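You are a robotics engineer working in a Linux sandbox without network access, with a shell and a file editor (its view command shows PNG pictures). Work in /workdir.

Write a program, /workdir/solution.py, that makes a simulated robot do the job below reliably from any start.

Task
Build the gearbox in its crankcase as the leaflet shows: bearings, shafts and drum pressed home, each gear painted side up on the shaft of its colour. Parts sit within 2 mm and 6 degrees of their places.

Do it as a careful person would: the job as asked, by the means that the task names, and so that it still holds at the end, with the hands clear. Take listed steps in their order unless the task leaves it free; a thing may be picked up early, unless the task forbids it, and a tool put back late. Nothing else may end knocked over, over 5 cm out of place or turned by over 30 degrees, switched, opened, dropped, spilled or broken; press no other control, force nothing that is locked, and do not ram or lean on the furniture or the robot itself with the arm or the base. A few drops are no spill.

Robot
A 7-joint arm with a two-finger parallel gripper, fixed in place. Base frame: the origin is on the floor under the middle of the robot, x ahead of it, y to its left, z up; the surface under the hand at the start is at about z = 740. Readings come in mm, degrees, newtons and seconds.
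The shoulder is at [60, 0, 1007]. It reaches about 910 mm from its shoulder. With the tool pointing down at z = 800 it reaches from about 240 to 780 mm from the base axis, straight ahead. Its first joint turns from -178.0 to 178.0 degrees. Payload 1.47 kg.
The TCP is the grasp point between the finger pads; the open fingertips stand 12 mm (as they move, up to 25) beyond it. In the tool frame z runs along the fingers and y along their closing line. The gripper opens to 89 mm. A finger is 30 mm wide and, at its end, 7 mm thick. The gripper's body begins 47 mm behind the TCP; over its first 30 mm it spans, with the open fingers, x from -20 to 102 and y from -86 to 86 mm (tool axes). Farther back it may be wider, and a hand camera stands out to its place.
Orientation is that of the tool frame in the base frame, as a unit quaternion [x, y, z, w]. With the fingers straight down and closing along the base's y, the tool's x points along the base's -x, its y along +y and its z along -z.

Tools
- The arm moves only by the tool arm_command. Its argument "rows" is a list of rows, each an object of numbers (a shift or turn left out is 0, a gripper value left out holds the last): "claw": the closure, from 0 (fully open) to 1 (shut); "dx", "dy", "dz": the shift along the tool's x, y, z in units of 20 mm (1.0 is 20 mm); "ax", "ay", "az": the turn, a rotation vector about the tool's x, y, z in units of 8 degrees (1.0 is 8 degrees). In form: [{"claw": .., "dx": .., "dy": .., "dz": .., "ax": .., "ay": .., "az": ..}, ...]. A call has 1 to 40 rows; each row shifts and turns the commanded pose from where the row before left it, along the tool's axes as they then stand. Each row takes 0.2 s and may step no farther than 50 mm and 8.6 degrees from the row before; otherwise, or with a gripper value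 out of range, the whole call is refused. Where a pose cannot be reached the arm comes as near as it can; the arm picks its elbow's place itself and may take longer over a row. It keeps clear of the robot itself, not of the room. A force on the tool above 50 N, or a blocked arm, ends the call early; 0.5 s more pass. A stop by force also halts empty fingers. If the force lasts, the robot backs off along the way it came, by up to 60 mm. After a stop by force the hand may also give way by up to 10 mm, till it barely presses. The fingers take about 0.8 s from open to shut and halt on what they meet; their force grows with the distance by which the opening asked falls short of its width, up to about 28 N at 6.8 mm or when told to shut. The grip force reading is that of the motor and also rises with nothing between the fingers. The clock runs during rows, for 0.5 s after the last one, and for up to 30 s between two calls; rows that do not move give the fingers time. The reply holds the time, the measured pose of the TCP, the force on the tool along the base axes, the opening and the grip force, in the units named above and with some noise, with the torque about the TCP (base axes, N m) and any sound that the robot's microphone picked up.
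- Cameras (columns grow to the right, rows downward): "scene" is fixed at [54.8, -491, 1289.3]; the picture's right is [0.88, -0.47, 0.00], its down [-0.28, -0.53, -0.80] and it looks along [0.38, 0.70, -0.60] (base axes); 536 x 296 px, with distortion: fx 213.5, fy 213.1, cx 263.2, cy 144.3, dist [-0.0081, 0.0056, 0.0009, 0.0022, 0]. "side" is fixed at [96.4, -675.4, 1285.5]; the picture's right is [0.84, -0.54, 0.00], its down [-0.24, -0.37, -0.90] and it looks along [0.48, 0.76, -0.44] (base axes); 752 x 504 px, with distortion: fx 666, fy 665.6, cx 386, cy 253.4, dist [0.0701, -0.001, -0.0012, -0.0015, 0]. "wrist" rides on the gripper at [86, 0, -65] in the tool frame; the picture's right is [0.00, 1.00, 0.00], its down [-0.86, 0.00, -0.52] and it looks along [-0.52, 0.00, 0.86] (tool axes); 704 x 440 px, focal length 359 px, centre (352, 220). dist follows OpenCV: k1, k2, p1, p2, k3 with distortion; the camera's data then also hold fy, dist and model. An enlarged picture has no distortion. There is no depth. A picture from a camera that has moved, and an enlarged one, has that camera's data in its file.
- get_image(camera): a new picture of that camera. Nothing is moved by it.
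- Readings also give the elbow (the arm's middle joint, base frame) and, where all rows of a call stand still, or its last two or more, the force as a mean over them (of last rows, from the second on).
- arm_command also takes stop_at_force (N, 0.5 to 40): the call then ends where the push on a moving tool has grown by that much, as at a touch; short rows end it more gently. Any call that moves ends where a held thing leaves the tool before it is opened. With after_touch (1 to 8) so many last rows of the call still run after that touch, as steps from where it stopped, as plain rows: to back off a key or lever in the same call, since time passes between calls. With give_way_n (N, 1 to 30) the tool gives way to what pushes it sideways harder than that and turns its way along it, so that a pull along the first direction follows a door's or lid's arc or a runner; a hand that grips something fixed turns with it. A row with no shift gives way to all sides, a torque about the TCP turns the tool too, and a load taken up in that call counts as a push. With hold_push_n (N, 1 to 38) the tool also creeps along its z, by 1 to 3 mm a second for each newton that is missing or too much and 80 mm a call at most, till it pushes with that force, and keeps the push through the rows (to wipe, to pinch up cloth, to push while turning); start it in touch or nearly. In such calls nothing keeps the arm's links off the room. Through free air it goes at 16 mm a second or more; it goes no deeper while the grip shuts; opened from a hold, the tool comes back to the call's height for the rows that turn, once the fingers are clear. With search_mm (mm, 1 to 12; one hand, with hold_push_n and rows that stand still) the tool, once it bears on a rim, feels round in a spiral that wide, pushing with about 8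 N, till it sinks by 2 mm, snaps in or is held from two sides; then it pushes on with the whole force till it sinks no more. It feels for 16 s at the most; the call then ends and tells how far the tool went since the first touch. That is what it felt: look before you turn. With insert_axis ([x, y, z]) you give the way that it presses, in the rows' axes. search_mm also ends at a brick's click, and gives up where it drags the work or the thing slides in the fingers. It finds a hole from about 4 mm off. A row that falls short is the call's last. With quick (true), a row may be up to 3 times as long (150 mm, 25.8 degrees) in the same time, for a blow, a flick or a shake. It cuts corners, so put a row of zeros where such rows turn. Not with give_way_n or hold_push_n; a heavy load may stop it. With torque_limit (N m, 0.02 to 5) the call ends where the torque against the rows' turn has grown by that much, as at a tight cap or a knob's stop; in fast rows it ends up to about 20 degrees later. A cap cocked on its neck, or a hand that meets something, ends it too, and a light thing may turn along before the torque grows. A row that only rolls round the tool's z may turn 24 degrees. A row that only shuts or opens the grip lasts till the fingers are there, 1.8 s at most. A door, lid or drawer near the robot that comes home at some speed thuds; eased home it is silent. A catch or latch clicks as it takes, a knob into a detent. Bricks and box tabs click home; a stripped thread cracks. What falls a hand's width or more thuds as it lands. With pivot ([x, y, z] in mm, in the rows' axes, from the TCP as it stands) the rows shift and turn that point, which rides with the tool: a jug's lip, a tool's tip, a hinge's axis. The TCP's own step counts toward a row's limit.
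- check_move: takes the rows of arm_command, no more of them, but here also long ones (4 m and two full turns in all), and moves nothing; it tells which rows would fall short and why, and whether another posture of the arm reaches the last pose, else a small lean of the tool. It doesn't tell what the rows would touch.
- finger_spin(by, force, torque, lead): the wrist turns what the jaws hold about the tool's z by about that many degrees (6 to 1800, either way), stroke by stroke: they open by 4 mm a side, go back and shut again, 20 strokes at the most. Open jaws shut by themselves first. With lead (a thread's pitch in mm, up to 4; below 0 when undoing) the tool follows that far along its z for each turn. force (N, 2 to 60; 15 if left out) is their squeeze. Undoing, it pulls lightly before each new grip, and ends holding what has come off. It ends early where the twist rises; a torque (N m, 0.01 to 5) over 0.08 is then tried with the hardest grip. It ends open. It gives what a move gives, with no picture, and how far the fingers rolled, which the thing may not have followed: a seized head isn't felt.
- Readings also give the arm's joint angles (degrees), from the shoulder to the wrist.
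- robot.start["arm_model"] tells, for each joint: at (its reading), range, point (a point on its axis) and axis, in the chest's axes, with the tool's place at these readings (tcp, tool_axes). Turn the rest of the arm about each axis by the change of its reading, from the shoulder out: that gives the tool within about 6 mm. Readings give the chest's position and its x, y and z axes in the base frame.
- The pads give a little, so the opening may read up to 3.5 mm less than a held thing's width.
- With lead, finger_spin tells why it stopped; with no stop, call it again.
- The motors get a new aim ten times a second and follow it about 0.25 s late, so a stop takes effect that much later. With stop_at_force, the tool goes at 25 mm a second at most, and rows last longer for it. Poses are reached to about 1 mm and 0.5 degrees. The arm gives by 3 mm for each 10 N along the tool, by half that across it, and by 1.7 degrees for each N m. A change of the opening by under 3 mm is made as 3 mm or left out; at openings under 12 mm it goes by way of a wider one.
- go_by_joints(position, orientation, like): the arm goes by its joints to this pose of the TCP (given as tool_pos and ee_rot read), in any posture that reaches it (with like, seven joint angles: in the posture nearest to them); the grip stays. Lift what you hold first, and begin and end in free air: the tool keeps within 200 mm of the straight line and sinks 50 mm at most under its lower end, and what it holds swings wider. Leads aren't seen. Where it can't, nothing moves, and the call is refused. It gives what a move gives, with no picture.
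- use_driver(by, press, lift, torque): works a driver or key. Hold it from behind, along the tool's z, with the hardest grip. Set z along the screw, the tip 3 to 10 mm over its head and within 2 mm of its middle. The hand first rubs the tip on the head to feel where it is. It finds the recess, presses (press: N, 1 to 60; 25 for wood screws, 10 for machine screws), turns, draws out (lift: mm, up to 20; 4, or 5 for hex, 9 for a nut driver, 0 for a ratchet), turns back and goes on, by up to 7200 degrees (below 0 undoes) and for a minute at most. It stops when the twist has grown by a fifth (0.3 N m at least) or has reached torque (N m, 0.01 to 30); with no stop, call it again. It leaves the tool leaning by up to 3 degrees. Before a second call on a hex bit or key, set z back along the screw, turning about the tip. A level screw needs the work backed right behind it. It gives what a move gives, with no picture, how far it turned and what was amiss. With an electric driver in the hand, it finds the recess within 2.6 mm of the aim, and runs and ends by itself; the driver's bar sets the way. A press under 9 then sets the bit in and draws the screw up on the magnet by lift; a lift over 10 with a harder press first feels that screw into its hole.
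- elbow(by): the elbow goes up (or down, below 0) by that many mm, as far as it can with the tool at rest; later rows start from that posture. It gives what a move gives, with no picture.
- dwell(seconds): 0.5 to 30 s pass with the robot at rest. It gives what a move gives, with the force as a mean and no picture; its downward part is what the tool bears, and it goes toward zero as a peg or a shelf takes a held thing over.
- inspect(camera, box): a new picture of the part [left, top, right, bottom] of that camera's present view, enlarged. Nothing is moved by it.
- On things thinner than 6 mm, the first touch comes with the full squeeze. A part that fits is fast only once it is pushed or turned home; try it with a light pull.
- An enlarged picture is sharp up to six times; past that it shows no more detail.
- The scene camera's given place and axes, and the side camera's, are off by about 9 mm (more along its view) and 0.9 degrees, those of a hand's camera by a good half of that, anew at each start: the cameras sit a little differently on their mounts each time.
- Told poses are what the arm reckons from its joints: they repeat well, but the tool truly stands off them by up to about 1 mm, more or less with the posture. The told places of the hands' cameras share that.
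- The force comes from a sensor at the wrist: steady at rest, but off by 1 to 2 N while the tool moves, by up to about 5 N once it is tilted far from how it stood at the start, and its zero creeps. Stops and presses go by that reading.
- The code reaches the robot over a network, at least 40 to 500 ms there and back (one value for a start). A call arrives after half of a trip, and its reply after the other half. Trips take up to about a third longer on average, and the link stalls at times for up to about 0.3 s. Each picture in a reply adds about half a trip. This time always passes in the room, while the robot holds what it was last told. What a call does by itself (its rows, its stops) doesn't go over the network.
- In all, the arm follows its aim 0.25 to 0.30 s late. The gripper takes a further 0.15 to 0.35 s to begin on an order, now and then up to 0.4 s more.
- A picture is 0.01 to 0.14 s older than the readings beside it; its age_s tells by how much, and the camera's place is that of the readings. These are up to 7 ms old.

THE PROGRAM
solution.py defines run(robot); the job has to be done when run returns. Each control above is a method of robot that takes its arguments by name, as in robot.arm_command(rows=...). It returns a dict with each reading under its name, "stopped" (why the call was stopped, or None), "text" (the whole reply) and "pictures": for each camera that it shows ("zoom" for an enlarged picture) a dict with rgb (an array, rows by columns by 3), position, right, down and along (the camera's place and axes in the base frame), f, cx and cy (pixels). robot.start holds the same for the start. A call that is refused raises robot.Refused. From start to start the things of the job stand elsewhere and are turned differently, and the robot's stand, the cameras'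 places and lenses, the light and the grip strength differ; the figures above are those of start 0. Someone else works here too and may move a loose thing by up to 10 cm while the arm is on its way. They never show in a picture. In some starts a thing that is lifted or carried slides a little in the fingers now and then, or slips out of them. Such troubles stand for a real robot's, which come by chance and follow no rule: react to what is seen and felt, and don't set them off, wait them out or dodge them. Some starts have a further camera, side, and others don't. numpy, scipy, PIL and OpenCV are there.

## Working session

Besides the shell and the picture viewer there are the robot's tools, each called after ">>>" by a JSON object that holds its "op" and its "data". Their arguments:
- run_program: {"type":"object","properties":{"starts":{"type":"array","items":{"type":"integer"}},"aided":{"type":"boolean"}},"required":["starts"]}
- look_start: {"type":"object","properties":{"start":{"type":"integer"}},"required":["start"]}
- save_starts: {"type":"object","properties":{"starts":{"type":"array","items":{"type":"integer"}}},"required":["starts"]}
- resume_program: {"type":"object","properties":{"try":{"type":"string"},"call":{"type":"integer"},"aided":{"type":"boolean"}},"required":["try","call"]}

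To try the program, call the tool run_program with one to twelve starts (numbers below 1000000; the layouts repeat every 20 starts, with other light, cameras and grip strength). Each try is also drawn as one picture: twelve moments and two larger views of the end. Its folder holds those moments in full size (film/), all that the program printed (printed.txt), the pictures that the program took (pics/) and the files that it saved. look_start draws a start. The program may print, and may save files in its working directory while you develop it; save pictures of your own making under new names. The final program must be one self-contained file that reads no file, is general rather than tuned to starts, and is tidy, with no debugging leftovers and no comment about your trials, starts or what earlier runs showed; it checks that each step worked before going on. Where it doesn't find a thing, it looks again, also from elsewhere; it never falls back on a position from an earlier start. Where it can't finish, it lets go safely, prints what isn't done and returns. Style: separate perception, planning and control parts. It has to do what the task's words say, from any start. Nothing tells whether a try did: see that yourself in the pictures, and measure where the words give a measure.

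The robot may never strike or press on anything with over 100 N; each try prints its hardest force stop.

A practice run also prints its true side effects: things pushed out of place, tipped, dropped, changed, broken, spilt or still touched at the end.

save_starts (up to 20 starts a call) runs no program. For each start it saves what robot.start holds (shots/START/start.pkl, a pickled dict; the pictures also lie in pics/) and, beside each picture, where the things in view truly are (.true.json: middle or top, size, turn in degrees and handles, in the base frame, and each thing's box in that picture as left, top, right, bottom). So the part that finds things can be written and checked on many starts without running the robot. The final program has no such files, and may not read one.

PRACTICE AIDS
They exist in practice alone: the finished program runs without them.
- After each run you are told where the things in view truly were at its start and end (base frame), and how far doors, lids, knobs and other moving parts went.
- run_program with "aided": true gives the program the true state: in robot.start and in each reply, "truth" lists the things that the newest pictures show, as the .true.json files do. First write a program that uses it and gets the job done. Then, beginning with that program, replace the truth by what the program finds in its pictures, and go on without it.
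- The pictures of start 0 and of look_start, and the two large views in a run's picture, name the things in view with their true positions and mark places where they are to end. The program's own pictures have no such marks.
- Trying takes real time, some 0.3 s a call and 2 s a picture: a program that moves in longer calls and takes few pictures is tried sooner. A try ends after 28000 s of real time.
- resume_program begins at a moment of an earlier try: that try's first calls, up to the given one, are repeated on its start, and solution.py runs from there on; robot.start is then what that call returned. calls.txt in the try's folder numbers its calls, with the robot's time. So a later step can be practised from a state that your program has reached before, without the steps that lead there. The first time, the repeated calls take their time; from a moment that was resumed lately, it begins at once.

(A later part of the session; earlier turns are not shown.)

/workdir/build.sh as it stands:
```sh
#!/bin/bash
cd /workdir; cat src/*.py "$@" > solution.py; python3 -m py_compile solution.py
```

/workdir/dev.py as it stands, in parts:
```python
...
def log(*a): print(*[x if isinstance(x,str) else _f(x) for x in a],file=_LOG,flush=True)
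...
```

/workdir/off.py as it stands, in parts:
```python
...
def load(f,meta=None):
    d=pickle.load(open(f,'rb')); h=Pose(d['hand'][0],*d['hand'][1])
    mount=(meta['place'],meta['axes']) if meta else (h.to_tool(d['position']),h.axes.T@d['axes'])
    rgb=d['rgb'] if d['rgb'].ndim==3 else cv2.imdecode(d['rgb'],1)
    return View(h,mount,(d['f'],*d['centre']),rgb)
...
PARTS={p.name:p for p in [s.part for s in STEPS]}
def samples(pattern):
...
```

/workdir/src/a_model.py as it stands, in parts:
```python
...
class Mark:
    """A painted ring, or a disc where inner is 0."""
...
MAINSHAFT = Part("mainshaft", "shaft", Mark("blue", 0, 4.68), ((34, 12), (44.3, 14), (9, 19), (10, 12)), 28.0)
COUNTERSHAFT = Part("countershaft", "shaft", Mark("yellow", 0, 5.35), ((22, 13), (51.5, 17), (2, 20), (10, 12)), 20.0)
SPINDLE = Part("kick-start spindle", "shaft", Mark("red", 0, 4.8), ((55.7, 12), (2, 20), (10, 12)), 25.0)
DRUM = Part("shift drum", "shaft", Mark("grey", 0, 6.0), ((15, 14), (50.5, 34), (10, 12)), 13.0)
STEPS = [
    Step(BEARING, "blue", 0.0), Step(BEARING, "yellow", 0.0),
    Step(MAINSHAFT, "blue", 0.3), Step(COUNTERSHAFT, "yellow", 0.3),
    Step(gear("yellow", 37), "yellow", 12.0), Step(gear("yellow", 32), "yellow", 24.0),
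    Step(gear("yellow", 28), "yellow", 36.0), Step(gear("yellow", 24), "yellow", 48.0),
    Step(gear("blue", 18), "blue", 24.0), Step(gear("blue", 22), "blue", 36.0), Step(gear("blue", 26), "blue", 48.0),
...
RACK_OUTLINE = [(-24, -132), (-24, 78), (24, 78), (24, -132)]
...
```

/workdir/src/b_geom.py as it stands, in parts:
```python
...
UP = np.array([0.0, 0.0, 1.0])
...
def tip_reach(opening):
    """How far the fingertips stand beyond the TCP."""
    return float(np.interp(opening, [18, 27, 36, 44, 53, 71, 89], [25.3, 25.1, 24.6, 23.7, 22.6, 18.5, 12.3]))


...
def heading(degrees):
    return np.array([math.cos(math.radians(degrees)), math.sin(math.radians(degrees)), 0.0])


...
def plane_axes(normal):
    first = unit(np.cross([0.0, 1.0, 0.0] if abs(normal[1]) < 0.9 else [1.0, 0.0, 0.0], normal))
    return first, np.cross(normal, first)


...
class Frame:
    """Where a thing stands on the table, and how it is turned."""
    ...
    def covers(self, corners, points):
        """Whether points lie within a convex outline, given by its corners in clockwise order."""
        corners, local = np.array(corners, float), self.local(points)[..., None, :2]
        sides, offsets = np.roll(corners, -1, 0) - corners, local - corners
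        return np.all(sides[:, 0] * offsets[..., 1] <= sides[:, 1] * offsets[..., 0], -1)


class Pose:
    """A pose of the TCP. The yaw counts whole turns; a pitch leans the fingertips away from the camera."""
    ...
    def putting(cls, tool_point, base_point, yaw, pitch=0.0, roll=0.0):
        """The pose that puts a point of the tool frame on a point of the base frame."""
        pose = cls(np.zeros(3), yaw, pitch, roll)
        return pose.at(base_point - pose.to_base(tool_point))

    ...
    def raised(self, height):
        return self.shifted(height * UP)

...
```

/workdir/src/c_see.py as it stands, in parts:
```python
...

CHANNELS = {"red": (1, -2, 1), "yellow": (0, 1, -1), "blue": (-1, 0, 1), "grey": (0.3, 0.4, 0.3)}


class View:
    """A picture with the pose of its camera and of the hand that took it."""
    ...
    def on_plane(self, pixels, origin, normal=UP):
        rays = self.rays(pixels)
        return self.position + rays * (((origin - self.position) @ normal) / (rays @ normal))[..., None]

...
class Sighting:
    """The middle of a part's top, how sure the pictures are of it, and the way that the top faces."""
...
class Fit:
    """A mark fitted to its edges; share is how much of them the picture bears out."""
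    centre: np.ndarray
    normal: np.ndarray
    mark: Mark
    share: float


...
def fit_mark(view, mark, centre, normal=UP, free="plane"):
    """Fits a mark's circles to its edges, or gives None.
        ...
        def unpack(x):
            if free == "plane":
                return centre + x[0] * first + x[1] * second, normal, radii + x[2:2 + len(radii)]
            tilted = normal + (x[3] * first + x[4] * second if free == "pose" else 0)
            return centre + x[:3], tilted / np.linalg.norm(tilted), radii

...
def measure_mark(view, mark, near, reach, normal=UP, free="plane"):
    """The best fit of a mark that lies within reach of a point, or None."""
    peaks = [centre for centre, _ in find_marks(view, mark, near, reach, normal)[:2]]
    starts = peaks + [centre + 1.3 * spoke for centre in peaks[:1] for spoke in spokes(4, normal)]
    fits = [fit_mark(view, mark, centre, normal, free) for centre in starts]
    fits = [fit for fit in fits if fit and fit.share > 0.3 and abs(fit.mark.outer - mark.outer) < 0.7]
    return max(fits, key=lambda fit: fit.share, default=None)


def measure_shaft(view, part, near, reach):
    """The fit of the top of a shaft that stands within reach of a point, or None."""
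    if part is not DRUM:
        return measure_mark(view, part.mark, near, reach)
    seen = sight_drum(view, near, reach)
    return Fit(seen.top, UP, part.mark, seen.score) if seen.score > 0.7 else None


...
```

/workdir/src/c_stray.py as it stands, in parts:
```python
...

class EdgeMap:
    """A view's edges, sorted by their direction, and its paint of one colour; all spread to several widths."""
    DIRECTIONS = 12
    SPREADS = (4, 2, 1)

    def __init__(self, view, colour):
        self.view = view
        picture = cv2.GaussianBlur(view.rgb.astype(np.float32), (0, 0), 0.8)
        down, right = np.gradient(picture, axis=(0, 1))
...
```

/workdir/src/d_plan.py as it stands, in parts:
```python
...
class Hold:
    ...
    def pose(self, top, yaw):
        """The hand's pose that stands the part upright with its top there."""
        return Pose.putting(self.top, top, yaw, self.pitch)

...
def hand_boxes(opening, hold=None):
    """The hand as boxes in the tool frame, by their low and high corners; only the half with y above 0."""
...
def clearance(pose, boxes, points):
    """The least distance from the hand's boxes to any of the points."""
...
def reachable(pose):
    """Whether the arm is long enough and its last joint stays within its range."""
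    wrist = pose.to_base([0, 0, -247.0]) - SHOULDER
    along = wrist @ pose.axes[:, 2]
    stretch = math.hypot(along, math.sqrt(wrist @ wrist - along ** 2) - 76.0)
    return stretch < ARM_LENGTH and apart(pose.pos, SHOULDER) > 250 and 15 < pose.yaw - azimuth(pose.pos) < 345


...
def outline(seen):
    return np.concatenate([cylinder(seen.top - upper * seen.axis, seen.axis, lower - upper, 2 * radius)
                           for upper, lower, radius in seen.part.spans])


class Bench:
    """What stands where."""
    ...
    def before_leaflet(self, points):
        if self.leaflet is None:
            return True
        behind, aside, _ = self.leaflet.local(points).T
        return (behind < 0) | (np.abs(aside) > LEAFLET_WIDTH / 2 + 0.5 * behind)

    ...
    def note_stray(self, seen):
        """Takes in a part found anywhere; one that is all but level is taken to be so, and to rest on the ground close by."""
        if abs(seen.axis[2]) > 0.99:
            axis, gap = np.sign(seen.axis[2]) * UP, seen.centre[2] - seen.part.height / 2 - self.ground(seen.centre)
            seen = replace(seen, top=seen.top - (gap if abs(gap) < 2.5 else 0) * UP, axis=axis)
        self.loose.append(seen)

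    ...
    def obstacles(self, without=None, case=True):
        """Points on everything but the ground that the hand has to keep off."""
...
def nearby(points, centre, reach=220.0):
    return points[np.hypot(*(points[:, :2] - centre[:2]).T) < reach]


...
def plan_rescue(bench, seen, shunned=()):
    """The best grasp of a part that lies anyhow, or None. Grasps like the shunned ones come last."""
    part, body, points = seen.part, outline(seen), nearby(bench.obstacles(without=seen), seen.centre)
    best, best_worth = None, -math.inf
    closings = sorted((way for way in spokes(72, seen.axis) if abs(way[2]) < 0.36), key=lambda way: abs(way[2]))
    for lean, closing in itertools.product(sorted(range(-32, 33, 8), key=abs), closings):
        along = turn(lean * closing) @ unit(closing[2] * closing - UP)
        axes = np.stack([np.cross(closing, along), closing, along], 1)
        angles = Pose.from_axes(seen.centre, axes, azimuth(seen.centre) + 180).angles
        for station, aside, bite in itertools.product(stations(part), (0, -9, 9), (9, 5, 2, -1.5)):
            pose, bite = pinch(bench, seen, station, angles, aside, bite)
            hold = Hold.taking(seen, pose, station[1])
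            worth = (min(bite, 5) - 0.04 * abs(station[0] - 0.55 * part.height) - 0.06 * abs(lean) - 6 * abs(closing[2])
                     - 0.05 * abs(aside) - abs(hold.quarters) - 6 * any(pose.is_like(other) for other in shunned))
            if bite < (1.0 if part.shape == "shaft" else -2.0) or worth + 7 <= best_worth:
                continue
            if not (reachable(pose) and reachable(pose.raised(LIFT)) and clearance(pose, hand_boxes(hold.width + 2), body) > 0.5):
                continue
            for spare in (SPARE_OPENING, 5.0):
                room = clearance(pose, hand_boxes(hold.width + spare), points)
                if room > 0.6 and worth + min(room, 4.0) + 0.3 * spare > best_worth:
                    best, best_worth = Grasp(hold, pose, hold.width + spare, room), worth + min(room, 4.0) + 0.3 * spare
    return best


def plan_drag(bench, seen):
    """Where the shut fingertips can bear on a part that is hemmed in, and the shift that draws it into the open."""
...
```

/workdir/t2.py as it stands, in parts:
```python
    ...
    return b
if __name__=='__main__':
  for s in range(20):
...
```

```bash
cd /workdir && cat src/e_control.py
```

```text
# ======================================================================================
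# Control
# ======================================================================================

REST = Pose([480, 0, TABLE_HEIGHT + 280], 90)
REST_JOINTS = [0, -11, 0, 120, 0, 71, 90]
PRESS_LIMIT = 46.0
STIFFNESS = 1.25    # of the arm pushing down at the case, in N for each mm
GOES = 24           # at one step, before the job is given up


class Setback(Exception):
    """A try went wrong in a way that another try may mend."""


class Unfinished(Exception):
    """The job cannot go on."""


class Arm:
    """Moves the hand to poses of the base frame, and keeps the last readings."""

    def __init__(self, robot):
        self.robot, self.claw = robot, 0.0
        self.snapped = self.popped = False      # whether a press fit was heard to take, or to let go
        self._read(robot.start, 180.0)
        self.aim = self.pose

    def _read(self, reply, near_yaw):
        self.pose = Pose.from_axes(reply["tool_pos"], Rotation.from_quat(reply["ee_rot"]).as_matrix(), near_yaw)
        self.force, self.opening = np.array(reply["ft_force"], float), reply["grip_width"]
        self.stopped, heard = reply.get("stopped"), reply.get("text", "").partition("heard:")[2]
        self.swivel = reply["joint angles"][0] - azimuth(self.pose.pos)
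        self.snapped |= "snap" in heard
        self.popped |= "pop" in heard

    def _send(self, path, **options):
        rows = []
        for start, end in zip([self.aim] + path, path):
            shift = start.to_tool(end.pos) / 20.0
            spin = Rotation.from_matrix(start.axes.T @ end.axes).as_rotvec(degrees=True) / 8.0
            rows.append(dict(zip(("claw", "dx", "dy", "dz", "ax", "ay", "az"), map(float, (self.claw, *shift, *spin)))))
        self._read(self.robot.arm_command(rows=rows, **options), path[-1].yaw)
        self.aim = self.pose if self.stopped else path[-1]

    def straighten(self):
        """Goes by its joints to the pose of rest, with the elbow straight over the hand."""
        quaternion = Rotation.from_matrix(REST.axes).as_quat().tolist()
        self._read(self.robot.go_by_joints(position=REST.pos.tolist(), orientation=quaternion, like=REST_JOINTS), REST.yaw)
        self.aim = REST

    def _follow(self, poses, step, rest):
        path = []
        for start, end in zip((self.aim,) + poses, poses):
            if np.linalg.norm(end.pos - start.pos) + np.abs(end.angles - start.angles).sum() > 0.01:
                path += start.steps_to(end, step, 8.0) + [end]
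        path += [poses[-1]] * (rest if path else max(rest, 1))
        for first in range(0, len(path), 40):
            self._send(path[first:first + 40])
            if self.stopped:
                raise Setback(f"a move was {self.stopped.partition(';')[0]}")
            if self._is_off(25, 15):
                raise Setback("a move fell short")

    def move(self, *poses, step=30.0, rest=3):
        """Goes through free air, with a pause at each corner so that none is cut, and mends what it is off by."""
        self._follow(poses, step, rest)
        if self._is_off(1.3, 0.8):
            self.rest()
            self.aim = self.pose
            self._follow(poses[-1:], step, max(rest, 2))
            if self._is_off(4, 3):
                raise Setback("a move fell short")
        self.aim = self.aim.towards(self.pose, 0.2)

    def _is_off(self, length, angle):
        return np.linalg.norm(self.pose.pos - self.aim.pos) > length or np.abs(self.pose.angles - self.aim.angles).max() > angle

    def feel(self, shift, force, step=1.5):
        """Creeps along a shift; tells whether it was stopped on the way."""
        start = self.aim
        path = start.steps_to(start.shifted(shift), max(step, np.linalg.norm(shift) / 39), 8.0)
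        self._send(path, stop_at_force=force)
        if self.stopped:
            self.aim = start.shifted(shift * ((self.pose.pos - start.pos) @ shift) / (shift @ shift))
        return bool(self.stopped)

    def rest(self, rows=3):
        self._send([self.aim] * rows)

    def search(self, radius, force):
        """Feels round for a hole with what the hand holds."""
        start, zero = self.aim, self.force
        self._send([start] * 3, hold_push_n=force, search_mm=radius, insert_axis=(start.axes.T @ -UP).tolist())
        self.aim = start.at(self.pose.pos + max(self.force[2] - zero[2], 0.0) / STIFFNESS * self._into_work())
        self._ease_off()

    def _into_work(self):
        """The arm yields outwards under an upward load, so a straight push also draws in."""
        return -UP - 0.43 * heading(azimuth(self.aim.pos))

    def _ease_off(self):
        self._send([self.aim.towards(self.aim.at(self.pose.pos), share) for share in (0.5, 1, 1, 1)])

    def set_opening(self, opening):
        """Sets the opening for the next move."""
        self.claw = float(np.clip(1 - opening / FULL_OPENING, 0, 1))

    def open_to(self, opening):
        self.set_opening(opening)
        self.rest(4)

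    def press(self):
        """Pushes down, following the side force, until a snap or the force limit."""
        zero = self.force
        for _ in range(16):
            push = self.force - zero
            if self.snapped or push[2] > PRESS_LIMIT - 1.5:
                break
            depth = float(np.clip((PRESS_LIMIT - push[2]) / 2.2, 1.0, 4.0))
            end = self.aim.shifted(depth * self._into_work() + 0.3 * at_height(push, 0))
            self._send([self.aim.towards(end, share) for share in (1 / 3, 2 / 3, 1, 1)])
            if self.stopped:
                break
        self._ease_off()


class Builder:
    """Carries out the leaflet's steps, and checks each before the next."""
    SURVEY = (-2, -20, -38, 16, 34, 52)
    CALIBRATION = ((180, (-30, 0, 125)), (270, (50, 0, 115)), (270, (-70, -20, 190)),
                   (90, (-80, 10, 130)), (90, (60, 10, 200)), (90, (30, 10, 105)))

    def __init__(self, robot):
        self.arm = Arm(robot)
        self.camera = HandCamera(robot, self.arm)
        self.setbacks = Setback, robot.Refused
        self.bench, self.hold, self.tried = None, None, []
        self.trust = 0      # how often the held part may yet be offered up before it is taken afresh

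    # ---- getting about

    def go(self, goal, opening=None):
        """Goes to a pose clear of everything, setting the opening on the way; an elbow that has wandered is put right first."""
        arm = self.arm
        if goal is not REST and abs(arm.swivel) > (120 if self.hold else 40):
            try:
                self.go(REST)
            finally:
                if np.linalg.norm(arm.pose.pos - REST.pos) < 120:
                    arm.straighten()
        openings = [arm.opening] if opening is None else np.linspace(arm.opening, opening, 3)
        boxes = np.concatenate([hand_boxes(width, self.hold) for width in openings])
        path = (plan_carry if self.hold else plan_path)(self.bench, arm.aim, goal, boxes)
        if opening is not None:
            if path[0].pos[2] > arm.aim.pos[2] + 1:
                arm.move(path[0], rest=0)
            arm.set_opening(opening)
        arm.move(*path)

    @staticmethod
    def lookout(angle, radius=540.0):
        return Pose(at_height(SHOULDER + radius * heading(angle), TABLE_HEIGHT + 280), angle + 90, -15)

    def look_round(self, radius=540.0):
        """Wide pictures of the whole table."""
        self.arm.set_opening(FULL_OPENING)
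        views = []
        for angle in sorted(self.SURVEY, key=lambda angle: angle * (1 if azimuth(self.arm.pose.pos) < 7 else -1)):
            self.arm.move(self.lookout(angle, radius), step=40, rest=2)
            views.append(self.camera.wide())
        return views

    # ---- finding the case, the rack and the parts

    def survey(self):
        self.arm.straighten()
        views = []
        for radius in (540, 470, 600):
            views += self.look_round(radius)
            case = find_case(views, TABLE_HEIGHT + CASE_FLOOR)
            if case:
                break
        else:
            raise Unfinished("the crankcase was not found")
        self.bench = bench = Bench(case)
        self.measure_case()
        views = [view.remounted(self.camera.mount) for view in views]
        for radius in (500, 580, None):
            bench.rack = find_rack(views, bench.table)
            if bench.rack or radius is None:
                break
            self.go(self.lookout(0))
            views += self.look_round(radius)
        if bench.rack is None:
            raise Unfinished("the rack of shafts was not found")
        bench.leaflet = find_leaflet(views, bench.table)
        bench.loose = [Sighting(part, bench.slot(part)) for part in RACK_SLOTS]
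        self.take_stock(views)

    def take_stock(self, views):
        """Notes afresh which gears and bearings lie on the table."""
        bench = self.bench
        bench.loose = [seen for seen in bench.loose if not bench.on_table(seen)]
        bench.note(reversed(distinct([seen for view in views for seen in find_flat_parts(view, view.middle(bench.table), 330)])))

    def see_dots(self, reach):
        case = self.bench.case
        view = self.camera.zoom(case.point(0, -2), 58 + reach)
        fits = {colour: measure_mark(view, Mark(colour, 0, DOT_RADIUS), case.point(0, y), reach) for colour, y in CASE_DOTS.items()}
        return view, {colour: fit.centre for colour, fit in fits.items() if fit}

    def place_case(self, dots):
        row = dots["blue"] - dots["red"]
        yaw = math.degrees(math.atan2(-row[0], row[1]))
        self.bench.case = Frame(np.mean([dots[colour] - y * heading(yaw + 90) for colour, y in CASE_DOTS.items()], 0), yaw)

    def calibrate(self, sightings, floor):
        """Fits the camera's mount and the case's place to sightings of the dots; tells whether they agree."""
        guesses = {colour: self.bench.case.point(0, y) for colour, y in CASE_DOTS.items()}
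        mount, dots, misfit = self.camera.fit_mount(sightings, guesses, floor)
        if misfit < 1.0:
            self.camera.mount = mount
            self.place_case(dots)
        return misfit < 1.0

    def measure_case(self):
        """Calibrates the camera on the case's three dots, and finds the height of its floor by a light touch."""
        arm, bench = self.arm, self.bench
        for enough, more in ((16, 0), (14, 20), (11, 45)):
            sightings = []
            arm.move(self.lookout(azimuth(bench.case.origin)), step=40, rest=0)
            for yaw, offset in self.CALIBRATION:
                arm.move(Pose(bench.case.point(*offset), bench.case.yaw + yaw).raised(more), rest=4)
                view, dots = self.see_dots(38)
                sightings += [(view, colour, view.project(dot)) for colour, dot in dots.items()]
            if len(sightings) > 7 and self.calibrate(sightings, bench.case.origin[2]) and len(sightings) >= enough:
                break
        else:
            raise Unfinished("the camera could not be calibrated")

        between_seats = bench.case.point(*np.mean([SEATS["yellow"], SEATS["blue"]], 0), SEAT_RIM)
        touch = Pose.putting([0, 0, tip_reach(9)], between_seats, bench.case.yaw + 90)
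        arm.set_opening(9)
        arm.move(touch.raised(60), touch.raised(12))
        if not arm.feel(-22 * UP, 3, step=0.7):
            raise Unfinished("the crankcase is not at the height at which it was seen")
        arm.rest()
        self.calibrate(sightings, arm.pose.pos[2] - tip_reach(9) - SEAT_RIM)

        arm.move(touch.raised(30), rest=0)
        arm.set_opening(FULL_OPENING)
        arm.move(Pose(bench.case.point(33, 3, 95), bench.case.yaw + 90), rest=5)
        dots = self.see_dots(4)[1]
        if len(dots) == len(CASE_DOTS):
            self.place_case(dots)

    def locate(self, step):
        """The part to use for a step; any of its kind that is missing is searched for first."""
        if self.bench.misses(step.part):
            self.hunt(step)
        seen = self.bench.choose(step)
        if seen is None:
            raise Unfinished(f"the {step.part.name} was not found")
        return seen

    def hunt(self, step):
        """Searches round where a part was last seen, and then over the whole table."""
        bench, part, found = self.bench, step.part, []
        if part in bench.last_seen:
            if part.shape == "gear" and apart(bench.last_seen[part], bench.home(step)) < 25 and self.see_home(step) is not None:
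                return bench.loose.append(Sighting(part, bench.home(step)))
            found.append(self.examine(step, bench.last_seen[part], 130))
        for radius in (540, 470, 600):
            if settled(found):
                break
            self.go(self.lookout(azimuth(self.arm.pose.pos), radius))
            views = self.look_round(radius)
            self.take_stock(views)
            if not bench.misses(part):
                return None
            places = bench.places(step, at_height(SHOULDER + [radius, 0, 0], 0), 520)
            found.append(self.examine(step, find_stray(views, part, places, bench.has_room, votes=2).centre, 60))
        best = max(found, key=lambda seen: seen.score)
        return bench.note_stray(best) if best.score > SURE[part.shape] - DOUBT else None

    def examine(self, step, centre, reach):
        """The likeliest pose of a step's part near a point, from pictures taken all round it."""
        bench, views = self.bench, []
        centre = at_height(centre, bench.table)
        for pose in plan_views(bench, centre + 25 * UP, self.camera.mount[0], 230):
            self.go(pose, FULL_OPENING)
            views.append(self.camera.wide())
        if not views:
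            return Sighting(step.part, centre, 0.0)
        others = distinct([seen for view in views for seen in find_flat_parts(view, centre, 130)])
        bench.note([seen for seen in others if seen.part != step.part and seen.score > 0.8])
        return find_stray(views, step.part, bench.places(step, centre, reach), bench.has_room)

    def look_closely(self, seen):
        """Measures a part from just above it, and notes what lies round it. Gives the fit of its mark, or None."""
        bench, part = self.bench, seen.part
        if part.shape == "shaft":
            return measure_shaft(self.camera.zoom(seen.top, part.girth / 2 + 8), part, seen.top, 6)
        around = find_flat_parts(self.camera.wide(), at_height(seen.top, bench.table), 150)
        bench.note([other for other in around if apart(other.top, seen.top) > 15])
        view = self.camera.zoom(seen.top, part.girth / 2 + 10)
        here = find_flat_parts(view, at_height(seen.top, bench.table), 10)
        if here and here[0].part == part:
            return measure_mark(view, part.mark, here[0].top, 3)
        bench.forget(seen)
        bench.note([other for other in around + here if apart(other.top, seen.top) <= 15 and other.score > 0.8][-1:])
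        return None

    # ---- taking a part and setting it down

    def pick_up(self, step, seen):
        """Takes a part, if it can be done, in a way that lets the hand fit it."""
        def usable(hold):
            return plan_placing(bench, step, hold) is not None

        bench, eye, grasp = self.bench, self.camera.mount[0], None
        if bench.on_table(seen) or seen.upright and seen.part.shape == "shaft":
            grasp = plan_grasp(bench, seen, eye, usable) or plan_grasp(bench, seen, eye)
        return self.take(seen, grasp) if grasp else self.rescue(seen)

    def take(self, seen, grasp):
        """Takes an upright part, lined up by a close look at it."""
        bench = self.bench
        self.go(grasp.pose.raised(HOVER), max(grasp.opening, 45))
        fit = self.look_closely(seen)
        if fit is None:
            bench.forget(seen)
            raise Setback(f"the {seen.part.name} is no longer where it was seen")
        pose, seen.top = grasp.pose.shifted(fit.centre - seen.top), fit.centre
        if clearance(pose, hand_boxes(grasp.opening), bench.obstacles(without=seen)) < min(grasp.room - 1.5, 3.0):
            raise Setback(f"there is less room round the {seen.part.name} than it seemed")
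        self.grip(seen, replace(grasp, pose=pose, hold=replace(grasp.hold, mark=fit.mark)), seen.part.neck + 8, 2)
        self.trust = 2

    def rescue(self, seen):
        """Takes a part that has fallen; where the fingers have no room, it is drawn into the open instead."""
        grasp = plan_rescue(self.bench, seen, self.tried)
        if grasp is None:
            return self.drag(seen)
        self.tried.append(grasp.pose)
        self.go(grasp.pose.raised(HOVER), grasp.opening)
        return self.grip(seen, grasp, 28, 6)

    def drag(self, seen):
        arm, (touch, shift) = self.arm, plan_drag(self.bench, seen)
        if touch is None:
            raise Unfinished(f"there is no room to take the {seen.part.name}")
        self.go(touch.raised(20), 0)
        self.bench.forget(seen)
        arm.feel(-24 * UP, 4, step=1.0)
        arm.feel(shift, 12, step=3)
        arm.move(arm.aim.raised(30))

    def grip(self, seen, grasp, height, slack):
        """Comes down from that height over a grasp to within slack of it, shuts the fingers and lifts."""
        arm, pose, name = self.arm, grasp.pose, seen.part.name
        self.bench.forget(seen)
        arm.set_opening(grasp.opening)
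        arm.move(pose.raised(height))
        if arm.feel(pose.pos - arm.aim.pos, 6, step=4) and arm.pose.pos[2] > pose.pos[2] + slack:
            raise Setback(f"the fingers did not get down round the {name}")
        arm.open_to(0)
        hold = replace(grasp.hold, top=arm.pose.to_tool(seen.top) * [1, 0, 1])
        if abs(arm.opening - hold.width + 0.7) > 2.2 or arm.feel(LIFT * UP, 15, step=4):
            arm.open_to(max(grasp.opening, arm.opening + 4))
            raise Setback(f"the {name} did not come up in the fingers")
        self.hold, self.trust = hold, 0
        self.check_grip()

    def holds(self):
        return self.hold is not None and abs(self.arm.opening - self.hold.width) < 4

    def check_grip(self):
        if not self.holds():
            raise Setback(f"the {self.hold.part.name} left the fingers")

    def check_hold(self):
        """Looks at the part in the fingers, and takes any slide into account."""
        self.check_grip()
        hold = self.hold
        view = self.camera.zoom(self.arm.pose.to_base(hold.top), hold.mark.outer + 9)
        top, axis = view.hand.to_base(hold.top), view.hand.axes @ hold.axis
        fit = measure_mark(view, hold.mark, top, 9, axis, free="place")
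        if fit is None:
            raise Setback(f"the {hold.part.name} cannot be made out in the fingers")
        centre = fit.centre
        if abs((centre - top) @ axis) < 1.0:
            centre = view.on_plane(view.project(centre), top, axis)
        self.hold = replace(hold, top=view.hand.to_tool(centre))

    def park(self):
        """Stands the held part on a free spot of the table, by quarter turns where the hand cannot do it at once."""
        arm, bench = self.arm, self.bench
        spot, yaw = plan_parking(bench, self.hold, arm.aim)
        for turns_left in (3, 2, 1, 0):
            hold = self.hold
            pose, seen = plan_setting(bench, hold, spot, yaw)
            self.go(pose.raised(hold.part.neck + 4))
            arm.feel(-(hold.part.neck + 5) * UP, 3, step=1.0)
            self.check_grip()
            if not hold.quarters or not turns_left:
                break
            self.let_go(6, rise=False)
            swing, grasp = plan_regrasp(bench, seen, hold, arm.aim)
            arm.move(*swing, rest=0)
            self.grip(seen, grasp, 4, 4)
        self.let_go()
        bench.note_stray(seen)

    def let_go(self, spare=SPARE_OPENING, rise=True):
        """Opens the fingers, and lifts them clear of the part."""
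        arm, hold, self.hold = self.arm, self.hold, None
        seen = hold.sighting(arm.pose)
        self.bench.last_seen[hold.part] = seen.centre
        arm.open_to(hold.width + spare)
        if rise:
            arm.move(arm.aim.raised(max(seen.top[2] + 15 - lowest(arm.aim, hand_boxes(arm.opening)), 15)))

    # ---- fitting a part

    def hover_over(self, step, yaw, height):
        """Brings the held part to that height over its home, lined up by a fresh look at it."""
        top = self.bench.home(step) + height * UP
        self.go(self.hold.pose(top, yaw).raised(4))
        self.check_hold()
        self.arm.move(self.hold.pose(top, yaw))

    def short_of_home(self, step):
        self.check_grip()
        return self.arm.pose.to_base(self.hold.top)[2] - self.bench.home(step)[2]

    def fit_bearing(self, step, yaw):
        self.hover_over(step, yaw, SEAT_RIM + 5)
        self.arm.feel(-(SEAT_RIM + 5) * UP, 6, step=1.0)
        if self.short_of_home(step) > SEAT_RIM - 1.5:
            self.arm.search(4, 10)
        self.let_go()

    def fit_shaft(self, step, yaw):
        self.hover_over(step, yaw, BEARING.height + 6)
        self.arm.feel(-(BEARING.height + 8) * UP, 6, step=1.0)
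        if self.short_of_home(step) > 5:
            self.arm.search(6, 10)
        if self.short_of_home(step) > 5:
            raise Setback(f"the {step.part.name} did not go into its seat")
        self.arm.press()
        self.let_go()

    def fit_gear(self, step, yaw):
        arm = self.arm
        shaft = self.bench.shaft_top(step.seat)[2] - (self.bench.home(step)[2] - step.part.height)
        self.hover_over(step, yaw, shaft + 5)
        release = plan_release(self.bench, step, self.hold, yaw)[0]
        for _ in range(4):
            if not arm.feel((release.pos[2] - arm.aim.pos[2]) * UP, 8, step=3) or arm.pose.pos[2] < release.pos[2] + 2:
                break
            self.check_grip()
            arm.search(3, 8)
        if self.short_of_home(step) > shaft - 6:
            raise Setback(f"the {step.part.name} did not go onto its shaft")
        self.let_go(7)

    def press_on_top(self, step):
        """Presses a part that stands in its seat with the nearly shut fingertips; tells whether it snapped home."""
        arm, opening = self.arm, 8 if step.part.shape == "bearing" else 0
        touch = Pose.putting([0, 0, tip_reach(opening)], self.bench.home(step), self.bench.case.yaw + 90)
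        self.go(touch.raised(14), opening)
        if not arm.feel(-19 * UP, 4, step=1.0) or arm.pose.pos[2] > touch.pos[2] + SEAT_RIM - 1.5:
            raise Setback(f"the {step.part.name} is not felt in its seat")
        arm.press()
        arm.move(touch.raised(25))
        return arm.snapped

    def see_home(self, step):
        """Where a fitted part's top is seen, or None if it is not at its home."""
        home = self.bench.home(step)
        if step.part.shape == "gear":
            self.go(plan_look(self.bench, home, self.camera.mount[0], self.arm.aim.yaw) or self.arm.aim)
        view = self.camera.zoom(home, step.part.girth / 2 + 8)
        fit = fit_mark(view, step.part.mark, home) if step.part.shape == "gear" else measure_shaft(view, step.part, home, 3)
        return fit.centre if fit and fit.share > 0.25 and apart(fit.centre, home) < 1.6 else None

    def finish(self, step, seen_in_seat=False):
        """Presses a part home unless it has snapped, and counts it as fitted once that is heard and seen."""
        bench, seen = self.bench, Sighting(step.part, self.bench.home(step))
        bench.loose.append(seen)
        try:
            fast = step.part.shape == "gear" or self.arm.snapped or self.press_on_top(step) or self.press_on_top(step)
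            top = self.see_home(step)
        finally:
            bench.forget(seen)
        if not seen_in_seat and (top is None or not fast):
            raise Setback(f"the {step.part.name} is not seen to be home")
        bench.fitted[step] = seen if top is None else replace(seen, top=top)

    def press_again(self):
        """Presses everything home once more, after a press fit was heard to let go."""
        for step in {step.seat: step for step in self.bench.fitted if step.part.shape != "gear"}.values():
            self.arm.snapped = False
            self.press_on_top(step)
        self.arm.popped = False

    # ---- the job

    def advance(self, step):
        """Does the next thing that a step needs, from wherever its part is now."""
        self.arm.snapped = False
        if step in self.bench.fitted:
            return self.press_again()
        if self.hold is None:
            seen = self.locate(step)
            if self.bench.in_seat(step, seen):
                self.bench.forget(seen)
                return self.finish(step, seen_in_seat=True)
            return self.pick_up(step, seen)
        yaw = plan_placing(self.bench, step, self.hold) if self.trust else None
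        if yaw is None:
            return self.park()
        self.trust -= 1
        {"bearing": self.fit_bearing, "shaft": self.fit_shaft, "gear": self.fit_gear}[step.part.shape](step, yaw)
        return self.finish(step)

    def recover(self):
        """Gets the hand clear after a setback; fingers that have lost their part may have shut on something else."""
        self.arm.aim = self.arm.pose
        self.arm.rest(4)
        if self.hold and not self.holds():
            self.let_go(7, rise=False)
        self.arm.feel(LIFT * UP, 25, step=4)

    def carry_out(self, step):
        self.tried = []
        for _ in range(GOES):
            try:
                self.advance(step)
            except self.setbacks as setback:
                print(f"Trying again: {setback}.")
                self.recover()
            if step in self.bench.fitted and not self.arm.popped:
                return
        raise Unfinished(f"the {step.part.name} could not be fitted")

    def withdraw(self):
        """Sets down what the hand still holds, and takes the hand clear of the work."""
        for _ in range(3):
            try:
                if self.hold:
                    self.park()
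                return self.go(REST, FULL_OPENING)
            except self.setbacks:
                self.recover()
        return print("The hand could not be taken clear.")

    def build(self):
        try:
            self.survey()
            for step in STEPS:
                self.carry_out(step)
            print("The gearbox is built.")
        except Exception as reason:     # whatever ends the job, the hand still has to let go and get clear
            left = [step.part.name for step in STEPS if not self.bench or step not in self.bench.fitted]
            print(f"Stopped: {reason}. Not fitted: {', '.join(left)}.")
        if self.bench:
            self.withdraw()


def run(robot):
    Builder(robot).build()
```

```bash
cd /workdir && ./build.sh && python3 - <<'E'
import ast,re
src=open('solution.py').read()
t=ast.parse(src)
names=set()
for n in ast.walk(t):
    if isinstance(n,(ast.FunctionDef,ast.ClassDef)): names.add(n.name)
for n in t.body:
    if isinstance(n,ast.Assign):
        for x in n.targets:
            for y in ast.walk(x):
                if isinstance(y,ast.Name): names.add(y.id)
    if isinstance(n,(ast.Import,ast.ImportFrom)):
        for a in n.names: names.add((a.asname or a.name).split('.')[0])
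for n in ast.walk(t):
    if isinstance(n,ast.ClassDef):
        for b in n.body:
            if isinstance(b,ast.AnnAssign): names.add(b.target.id)
            if isinstance(b,ast.Assign): names.add(b.targets[0].id)
for nm in sorted(names):
    c=len(re.findall(r'\b'+nm+r'\b',src))
    if c<2: print('unused',nm)
print(max(len(l) for l in src.splitlines()), sum(len(l)>130 for l in src.splitlines()))
E
grep -n 'free=\|free ==\|\.normal\b' solution.py; python3 -m pyflakes solution.py 2>&1 | head; cat t5.py | head -50; cat t6.py | head -50
```

```text
unused run
143 5
382:def fit_mark(view, mark, centre, normal=UP, free="plane"):
404:            if free == "plane":
406:            tilted = normal + (x[3] * first + x[4] * second if free == "pose" else 0)
440:def measure_mark(view, mark, near, reach, normal=UP, free="plane"):
627:    axes = np.where(lying, unit(chance.normal(size=(count, 3)) * [1, 1, 0]), UP)
629:    return places + rise * UP, unit(axes + leaning * chance.normal(0, 0.25, (count, 3)))
647:        shift, slide, tilt = chance.normal(size=(3, *centres.shape)) * stride * np.linspace(0, 1.3, tries)[:, None]
1525:        fit = measure_mark(view, hold.mark, top, 9, axis, free="place")
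python3.13: No module named pyflakes
exec(open('off.py').read())
import re
from multiprocessing import Pool
def one(d):
    cv2.setNumThreads(1)
    fs=sorted(glob.glob(d+'/v*_survey.pkl'))[:6]
    if len(fs)<6: return None
    vs=[load(f) for f in fs]
    row=[(Mark(c,0,DOT_RADIUS),785.,y) for c,y in CASE_DOTS.items()]
    R=[find_row([v],row,0.13) for v in vs]; t=np.array([602.3,37.3])
    good=[r for r in R if r[1] and apart(r[1].origin,t)<35]; bad=[r[0] for r in R if r[1] and apart(r[1].origin,t)>=35]
    b=max(good,key=lambda r:r[0]) if good else (0,None)
    L=open(d+'/log.txt').read(); m=re.search(r'< measure_case .*\) (\[.*\])',L)
    return d.split('start')[1],round(b[0]),round(max(bad,default=0)),round(apart(b[1].origin,t)) if good else -1,(np.array(eval(m[1]))-HandCamera.NOMINAL[0]).round().astype(int).tolist() if m else None
with Pool(2) as p: R=[r for r in p.map(one,sorted(glob.glob('runs/01[1-9]_*'))) if r]
print(len(R),'contrast',sorted(r[1] for r in R)[:8],'false',sorted(r[2] for r in R)[-6:],'err',sorted(r[3] for r in R)[-6:])
M=np.array([r[4] for r in R if r[4]]); print(M.std(0),M.min(0),M.max(0))
exec(open('off.py').read())
import re
ims=[]
for d in ['runs/020_start64','runs/020_start69','runs/020_start71','runs/020_start73']:
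    l=[x for x in open(d+'/log.txt') if x.startswith('< take_stock')][0]; f=re.findall(r'F\(\[(.*?)\] (\S+?)\)',l)[1]; fr=Frame(np.array(eval(f[0])),float(f[1]))
    vs=[load(f) for f in sorted(glob.glob(d+'/v*.pkl'))[:14]]
    up,side=np.mgrid[262:0:-0.8,215:-215:-0.8]; P=fr.point(0.42*up[...,None],side[...,None],up[...,None])
    best=np.zeros(up.shape); out=np.zeros(up.shape+(3,),np.uint8)
    for v in vs[:6]:
        px=v.project(P).astype(np.float32); im=cv2.remap(v.rgb,px[...,0],px[...,1],cv2.INTER_CUBIC)
        w=(im.sum(2)>0)*(1e3-np.abs(px[...,1]-150))*(im.max(2)>60); m=w>best; out[m]=im[m]; best=np.maximum(best,w)
    ims.append(out)
tile(ims,2,'a')
```

```bash
cd /workdir && cp -r src old/src_021 && python3 - <<'E'
import re
p='src/c_see.py'; s=open(p).read()
s=s.replace('''    centre: np.ndarray
    normal: np.ndarray
    mark: Mark
    share: float''','''    centre: np.ndarray
    mark: Mark
    share: float''')
s=s.replace('''def fit_mark(view, mark, centre, normal=UP, free="plane"):
    """Fits a mark's circles to its edges, or gives None.

    free is "plane" (it slides in its plane, and its radii are measured), "place" (its size
    tells its distance) or "pose" (it may be tilted as well).
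    """
    radii, signs = (np.array([mark.outer, mark.inner]), (-1, 1)) if mark.inner else (np.array([mark.outer]), (-1,))
    count = 72
    for window in (1.2, 0.8, 0.5):
        first, second = plane_axes(normal)
''','''def fit_mark(view, mark, centre, normal=UP, by_size=False):
    """Fits a mark's circles to its edges, or gives None.

    The mark slides in its plane and its radii are measured; by_size, its known radii tell its distance instead.
    """
    radii, signs = (np.array([mark.outer, mark.inner]), (-1, 1)) if mark.inner else (np.array([mark.outer]), (-1,))
    count, (first, second) = 72, plane_axes(normal)
    for window in (1.2, 0.8, 0.5):
''')
s=s.replace('''            if free == "plane":
                return centre + x[0] * first + x[1] * second, normal, radii + x[2:2 + len(radii)]
            tilted = normal + (x[3] * first + x[4] * second if free == "pose" else 0)
            return centre + x[:3], tilted / np.linalg.norm(tilted), radii

        def misses(x):
            middle, facing, sizes = unpack(x)
            return np.concatenate([np.linalg.norm(view.on_plane(edge, middle, facing) - middle, axis=1) - size
                                   for edge, size in zip(edges, sizes)] + [0.02 * x])

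        fit = least_squares(misses, np.zeros(5), loss="cauchy", f_scale=0.1)
        centre, normal, radii = unpack(fit.x)
    share = np.sum(np.abs(fit.fun[:-5]) < 0.2) / (count * len(radii))
    return Fit(centre, normal, Mark(''','''            if by_size:
                return centre + x[:3], radii
            return centre + x[0] * first + x[1] * second, radii + x[2:2 + len(radii)]

        def misses(x):
            middle, sizes = unpack(x)
            return np.concatenate([np.linalg.norm(view.on_plane(edge, middle, normal) - middle, axis=1) - size
                                   for edge, size in zip(edges, sizes)] + [0.02 * x])

        fit = least_squares(misses, np.zeros(4), loss="cauchy", f_scale=0.1)
        centre, radii = unpack(fit.x)
    share = np.sum(np.abs(fit.fun[:-4]) < 0.2) / (count * len(radii))
    return Fit(centre, Mark(''')
s=s.replace('normal=UP, free="plane"):','normal=UP, by_size=False):').replace('centre, normal, free) for','centre, normal, by_size) for')
s=s.replace('Fit(seen.top, UP, part.mark, seen.score)','Fit(seen.top, part.mark, seen.score)')
s=s.replace('''"grey": (0.3, 0.4, 0.3)}
''','''"grey": (0.3, 0.4, 0.3)}
SURE = {"bearing": 0.85, "gear": 0.62, "shaft": 0.68}     # scores of find_stray that leave no doubt
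DOUBT = 0.15                                              # how far below these a find is still worth a try
''')
open(p,'w').write(s)
p='src/c_stray.py'; s=open(p).read()
s=s[s.index('class EdgeMap'):]
s="# ---- finding a part that has fallen and lies anyhow\n\n"+s
open(p,'w').write(s)
p='src/e_control.py'; s=open(p).read()
s=s.replace('free="place"','by_size=True')
s=s.replace('''f"a move was {self.stopped.partition(';')[0]}"''','''f"a move ended early ({self.stopped.partition(';')[0]})"''')
open(p,'w').write(s)
E
./build.sh; grep -n 'free' src/c_see.py; cat t4.py; cat off.py
```

```text
exec(open('off.py').read())
R=pickle.load(open('tmp/strays.pkl','rb'))
for m in samples('runs/01[34]_*'):
    k=m['id'][4:]
    if k not in R or k in('24_5','25_3'): continue
    b=Bench(Frame(*m['case'])); b.rack=Frame(*m['rack']); b.loose=[Sighting(PARTS[n],t) for n,t in m['loose']]; b.fitted={STEPS[k]:Sighting(STEPS[k].part,t) for k,t in m['fitted']}
    d=os.path.dirname(m['files'][0]); l=[x for x in open(d+'/log.txt') if x.startswith('< take_stock')][0]
    import re; f=re.findall(r'F\(\[(.*?)\] (\S+?)\)',l)[1]; b.leaflet=Frame(np.array(eval(f[0])),float(f[1]))
    b.note_stray(Sighting(m['part'],R[k][0],1.0,R[k][1])); seen=b.loose[-1]
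    if b.on_table(seen): continue
    t0=time.time(); eye=HandCamera.NOMINAL[0]
    g=seen.upright and plan_grasp(b,seen,eye); how='up'
    if not g: g=plan_rescue(b,seen); how='res'
    if g is None: t,sh=plan_drag(b,seen); print(k,m['part'].name[:8],seen.centre.round(),'NONE',t and t.angles,sh.round(),seen.axis.round(2),'%.0fs'%(time.time()-t0)); continue
    0 and print(k,m['part'].name[:8],how,g.pose.angles.round().astype(int),'h%.0f q%d w%d o%d c%.1f'%(g.hold.pitch,g.hold.quarters,g.hold.width,g.opening,g.room),'%.0fs'%(time.time()-t0))
t0=time.time(); print(plan_parking(b,g.hold,g.pose),time.time()-t0,len(b.obstacles()))
import glob,pickle,os,sys,time
for f in sorted(glob.glob('/workdir/src/*.py')): exec(compile(open(f).read(),f,'exec'))
from PIL import Image
def load(f,meta=None):
    d=pickle.load(open(f,'rb')); h=Pose(d['hand'][0],*d['hand'][1])
    mount=(meta['place'],meta['axes']) if meta else (h.to_tool(d['position']),h.axes.T@d['axes'])
    rgb=d['rgb'] if d['rgb'].ndim==3 else cv2.imdecode(d['rgb'],1)
    return View(h,mount,(d['f'],*d['centre']),rgb)
def tile(ims,cols,name,scale=1):
    h=max(i.shape[0] for i in ims); w=max(i.shape[1] for i in ims); rows=-(-len(ims)//cols)
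    o=np.zeros((rows*h,cols*w,3),np.uint8)
    for k,i in enumerate(ims):
        if i.ndim==2: i=np.dstack([i]*3)
        o[k//cols*h:k//cols*h+i.shape[0],k%cols*w:k%cols*w+i.shape[1]]=i
    if scale!=1: o=cv2.resize(o,None,fx=scale,fy=scale,interpolation=cv2.INTER_AREA)
    Image.fromarray(o).save('/workdir/tmp/'+name+'.png')
def kind(t):
    n=t['name']
    if 'gear' not in n or t['size'][2]>20: return None
    if 'bearing' in n: return BEARING
    return min([p for p in FLAT_PARTS if p.shape=='gear' and p.mark.colour in n.replace('-',' ').split()],key=lambda p:abs(p.width-t['size'][0]))

PARTS={p.name:p for p in [s.part for s in STEPS]}
def samples(pattern):
    out=[]
    for f in sorted(glob.glob(pattern+'/drop*.meta')):
        d=os.path.dirname(f); n=os.path.basename(f)[:-5]; m=pickle.load(open(f,'rb')); part=PARTS[m['part']]
        prev=os.path.join(d,'drop%d.meta'%(int(n[4:])-1)); old=[tuple(t['centre']) for t in pickle.load(open(prev,'rb'))['truth']] if os.path.exists(prev) else []
        def is_it(t):
            if part.shape=='shaft': return t['name']==part.name
            if part is BEARING: return 'bearing' in t['name'] and all(np.linalg.norm(np.array(t['centre'])[:2]-p[:2])>5 for k,p in m['loose'] if k=='bearing') and tuple(t['centre']) not in old
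            names={37:'biggest yellow',32:'big yellow',28:'small yellow',24:'smallest yellow',18:'small blue',22:'medium blue',26:'big blue',20:'red'}
            return t['name'].startswith(names[part.teeth]+'-')
        ts=[t for t in m['truth'] if is_it(t)]
        m.update(part=part,t=ts[-1] if ts else None,files=sorted(glob.glob(d+'/v*_%s.pkl'%n)),id=d[5:8]+'_'+d.split('start')[1]+'_'+n[4:]); out.append(m)
    return out
```

```bash
cd /workdir && time python3 t4.py 2>&1 | tail -12
```

```text
24_3 mainshaf [ 781. -113.  748.] NONE None [50.  0.  0.] [ 0.4  -0.91 -0.07] 3s
25_5 kick-sta [ 734. -101.  751.] NONE [ 80. -15.   0.] [-19.  46.   0.] [0.99 0.13 0.04] 4s
26_3 mainshaf [799. -54. 749.] NONE None [ 46. -19.   0.] [ 0.79 -0.6  -0.09] 2s
(array([436.30186612, -52.88577836, 740.50063443]), 82) 0.677107572555542 7755
real	0m55.997s
user	0m52.330s
sys	0m3.648s
```

```bash
cd /workdir && cat > t7.py <<'E'
exec(open('off.py').read())
import re
R=pickle.load(open('tmp/strays.pkl','rb'))
def bench_of(m):
    b=Bench(Frame(*m['case'])); b.rack=Frame(*m['rack']); b.loose=[Sighting(PARTS[n],t) for n,t in m['loose']]; b.fitted={STEPS[k]:Sighting(STEPS[k].part,t) for k,t in m['fitted']}
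    d=os.path.dirname(m['files'][0]); l=[x for x in open(d+'/log.txt') if x.startswith('< take_stock')][0]
    f=re.findall(r'F\(\[(.*?)\] (\S+?)\)',l)[1]; b.leaflet=Frame(np.array(eval(f[0])),float(f[1]))
    return b
if __name__=='__main__':
  for m in samples('runs/01[34]_*'):
    k=m['id'][4:]
    if k not in ('24_3','26_3'): continue
    b=bench_of(m); b.note_stray(Sighting(m['part'],R[k][0],1.0,R[k][1])); seen=b.loose[-1]
    print(k,'leaflet',b.leaflet.origin.round(),b.leaflet.yaw,'rack',b.rack.origin.round(),round(b.rack.yaw),'top',seen.top.round())
    pts=nearby(b.obstacles(without=seen),seen.centre)
    for depth in (15,48,80):
        c=seen.top-depth*seen.axis+7*UP
        for pitch in (0,-15,-30,-45,-60,30):
            rs=[(round(min(clearance(p,hand_boxes(0),pts),5),1),yaw) for yaw in range(-60,420,10) for p in [Pose.putting([np.clip(pitch,-13,13),0,tip_reach(0)],c,yaw,pitch)] if reachable(p) and reachable(p.raised(30))]
            print('  ',depth,c.round(),pitch,len(rs),max(rs,default=None))
E
python3 t7.py
```

```text
24_3 leaflet [803. 120. 741.] -6.0 rack [ 741. -190.  741.] 0 top [ 800. -157.  745.]
   15 [ 794. -144.  753.] 0 0 None
   15 [ 794. -144.  753.] -15 9 (0.0, 210)
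   15 [ 794. -144.  753.] -30 13 (0.0, 230)
   15 [ 794. -144.  753.] -45 15 (1.8, 150)
   15 [ 794. -144.  753.] -60 14 (4.4, 150)
   15 [ 794. -144.  753.] 30 10 (0.0, 330)
   48 [ 781. -114.  755.] 0 0 None
   48 [ 781. -114.  755.] -15 14 (0.0, 240)
   48 [ 781. -114.  755.] -30 15 (0.0, 240)
   48 [ 781. -114.  755.] -45 15 (1.2, 180)
   48 [ 781. -114.  755.] -60 15 (1.2, 180)
   48 [ 781. -114.  755.] 30 12 (0.0, 330)
   80 [768. -84. 757.] 0 0 None
   80 [768. -84. 757.] -15 17 (0.0, 250)
   80 [768. -84. 757.] -30 17 (2.4, 120)
   80 [768. -84. 757.] -45 16 (5, 210)
   80 [768. -84. 757.] -60 16 (5, 210)
   80 [768. -84. 757.] 30 14 (2.7, 40)
26_3 leaflet [814. 188. 741.] -19.0 rack [ 741. -190.  741.] -1 top [837. -83. 745.]
   15 [826. -74. 754.] 0 0 None
   15 [826. -74. 754.] -15 0 None
   15 [826. -74. 754.] -30 12 (0.0, 230)
   15 [826. -74. 754.] -45 12 (0.0, 230)
   15 [826. -74. 754.] -60 13 (0.0, 230)
   15 [826. -74. 754.] 30 9 (0.0, 330)
   48 [799. -54. 756.] 0 0 None
   48 [799. -54. 756.] -15 12 (0.0, 230)
   48 [799. -54. 756.] -30 14 (0.0, 240)
   48 [799. -54. 756.] -45 14 (0.0, 240)
   48 [799. -54. 756.] -60 14 (5, 210)
   48 [799. -54. 756.] 30 11 (0.0, 340)
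   80 [774. -35. 759.] 0 0 None
   80 [774. -35. 759.] -15 17 (0.0, 260)
   80 [774. -35. 759.] -30 17 (0.0, 260)
   80 [774. -35. 759.] -45 16 (0.0, 250)
   80 [774. -35. 759.] -60 16 (2.0, 230)
   80 [774. -35. 759.] 30 14 (0.0, 340)
```

```bash
cd /workdir && cat > t8.py <<'E'
exec(open('t7.py').read().split("if __name__")[0])
from multiprocessing import Pool
M=[m for m in samples('runs/01[34]_*') if m['id'][4:] in R]
def one(k):
    rng=np.random.default_rng(k)
    if k<2:
        key=('24_3','26_3')[k]; m=[m for m in M if m['id'][4:]==key][0]; b=bench_of(m); b.note_stray(Sighting(m['part'],R[key][0],1.0,R[key][1])); seen=b.loose[-1]
    else:
        m=M[rng.integers(len(M))]; b=bench_of(m); part=[MAINSHAFT,COUNTERSHAFT,SPINDLE,DRUM][k%4]
        b.loose=[s for s in b.loose if s.part!=part]; b.fitted={a:s for a,s in b.fitted.items() if s.part!=part}
        tree=KDTree(b.obstacles())
        while True:
            c=np.array([rng.uniform(730,830),rng.uniform(-380,60),b.table+part.girth/2-1]); ax=heading(rng.uniform(0,360))
            seen=Sighting(part,c+part.height/2*ax,1.0,ax); o=outline(seen)
            if tree.query(o)[0].min()>3 and np.all(b.before_leaflet(o)) and not b.rack.covers(RACK_OUTLINE,o).any(): break
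        b.loose.append(seen)
    t0=time.time(); g=plan_rescue(b,seen); t1=time.time()-t0
    if g: return k,'G',seen.centre.round(),round(g.pose.pitch),g.hold.quarters,round(t1)
    t,sh=plan_drag(b,seen)
    return k,'D' if t else 'X',seen.centre.round(),t and round(t.pitch),sh.round()[:2],round(time.time()-t0)
with Pool(2) as p: out=p.map(one,range(42))
print(''.join(o[1] for o in out),max(o[-1] for o in out))
for o in out:
    if o[1]!='G' and len(sys.argv)>1: print(*o)
E
time python3 t8.py
sed -i 's/sorted(range(-32, 33, 8), key=abs), closings/sorted(range(-32, 57, 8), key=abs), closings/' src/d_plan.py; time python3 t8.py v
```

```text
XXGGGGGGGGGGDGGGGGGGGGXGGDGGGDGGGGGGGDXGGD 4
XXGGGGGGGGGGDGGGGGGGGGGGGDGGGDGGGGGGGDXGGD 5
0 X [ 781. -113.  748.] None [50.  0.] 2
1 X [799. -54. 749.] None [ 46. -19.] 3
12 D [ 825. -297.  749.] -30 [50.  0.] 2
25 D [ 809. -327.  749.] -30 [50.  0.] 2
29 D [ 781. -152.  750.] -15 [50.  0.] 3
37 D [ 796. -350.  749.] -30 [ 46. -19.] 2
38 X [ 823. -363.  749.] None [ 46. -19.] 1
41 D [ 807. -325.  749.] -30 [50.  0.] 2
real	0m31.209s
user	0m59.836s
sys	0m0.068s

real	0m41.381s
user	1m17.164s
sys	0m0.094s
```

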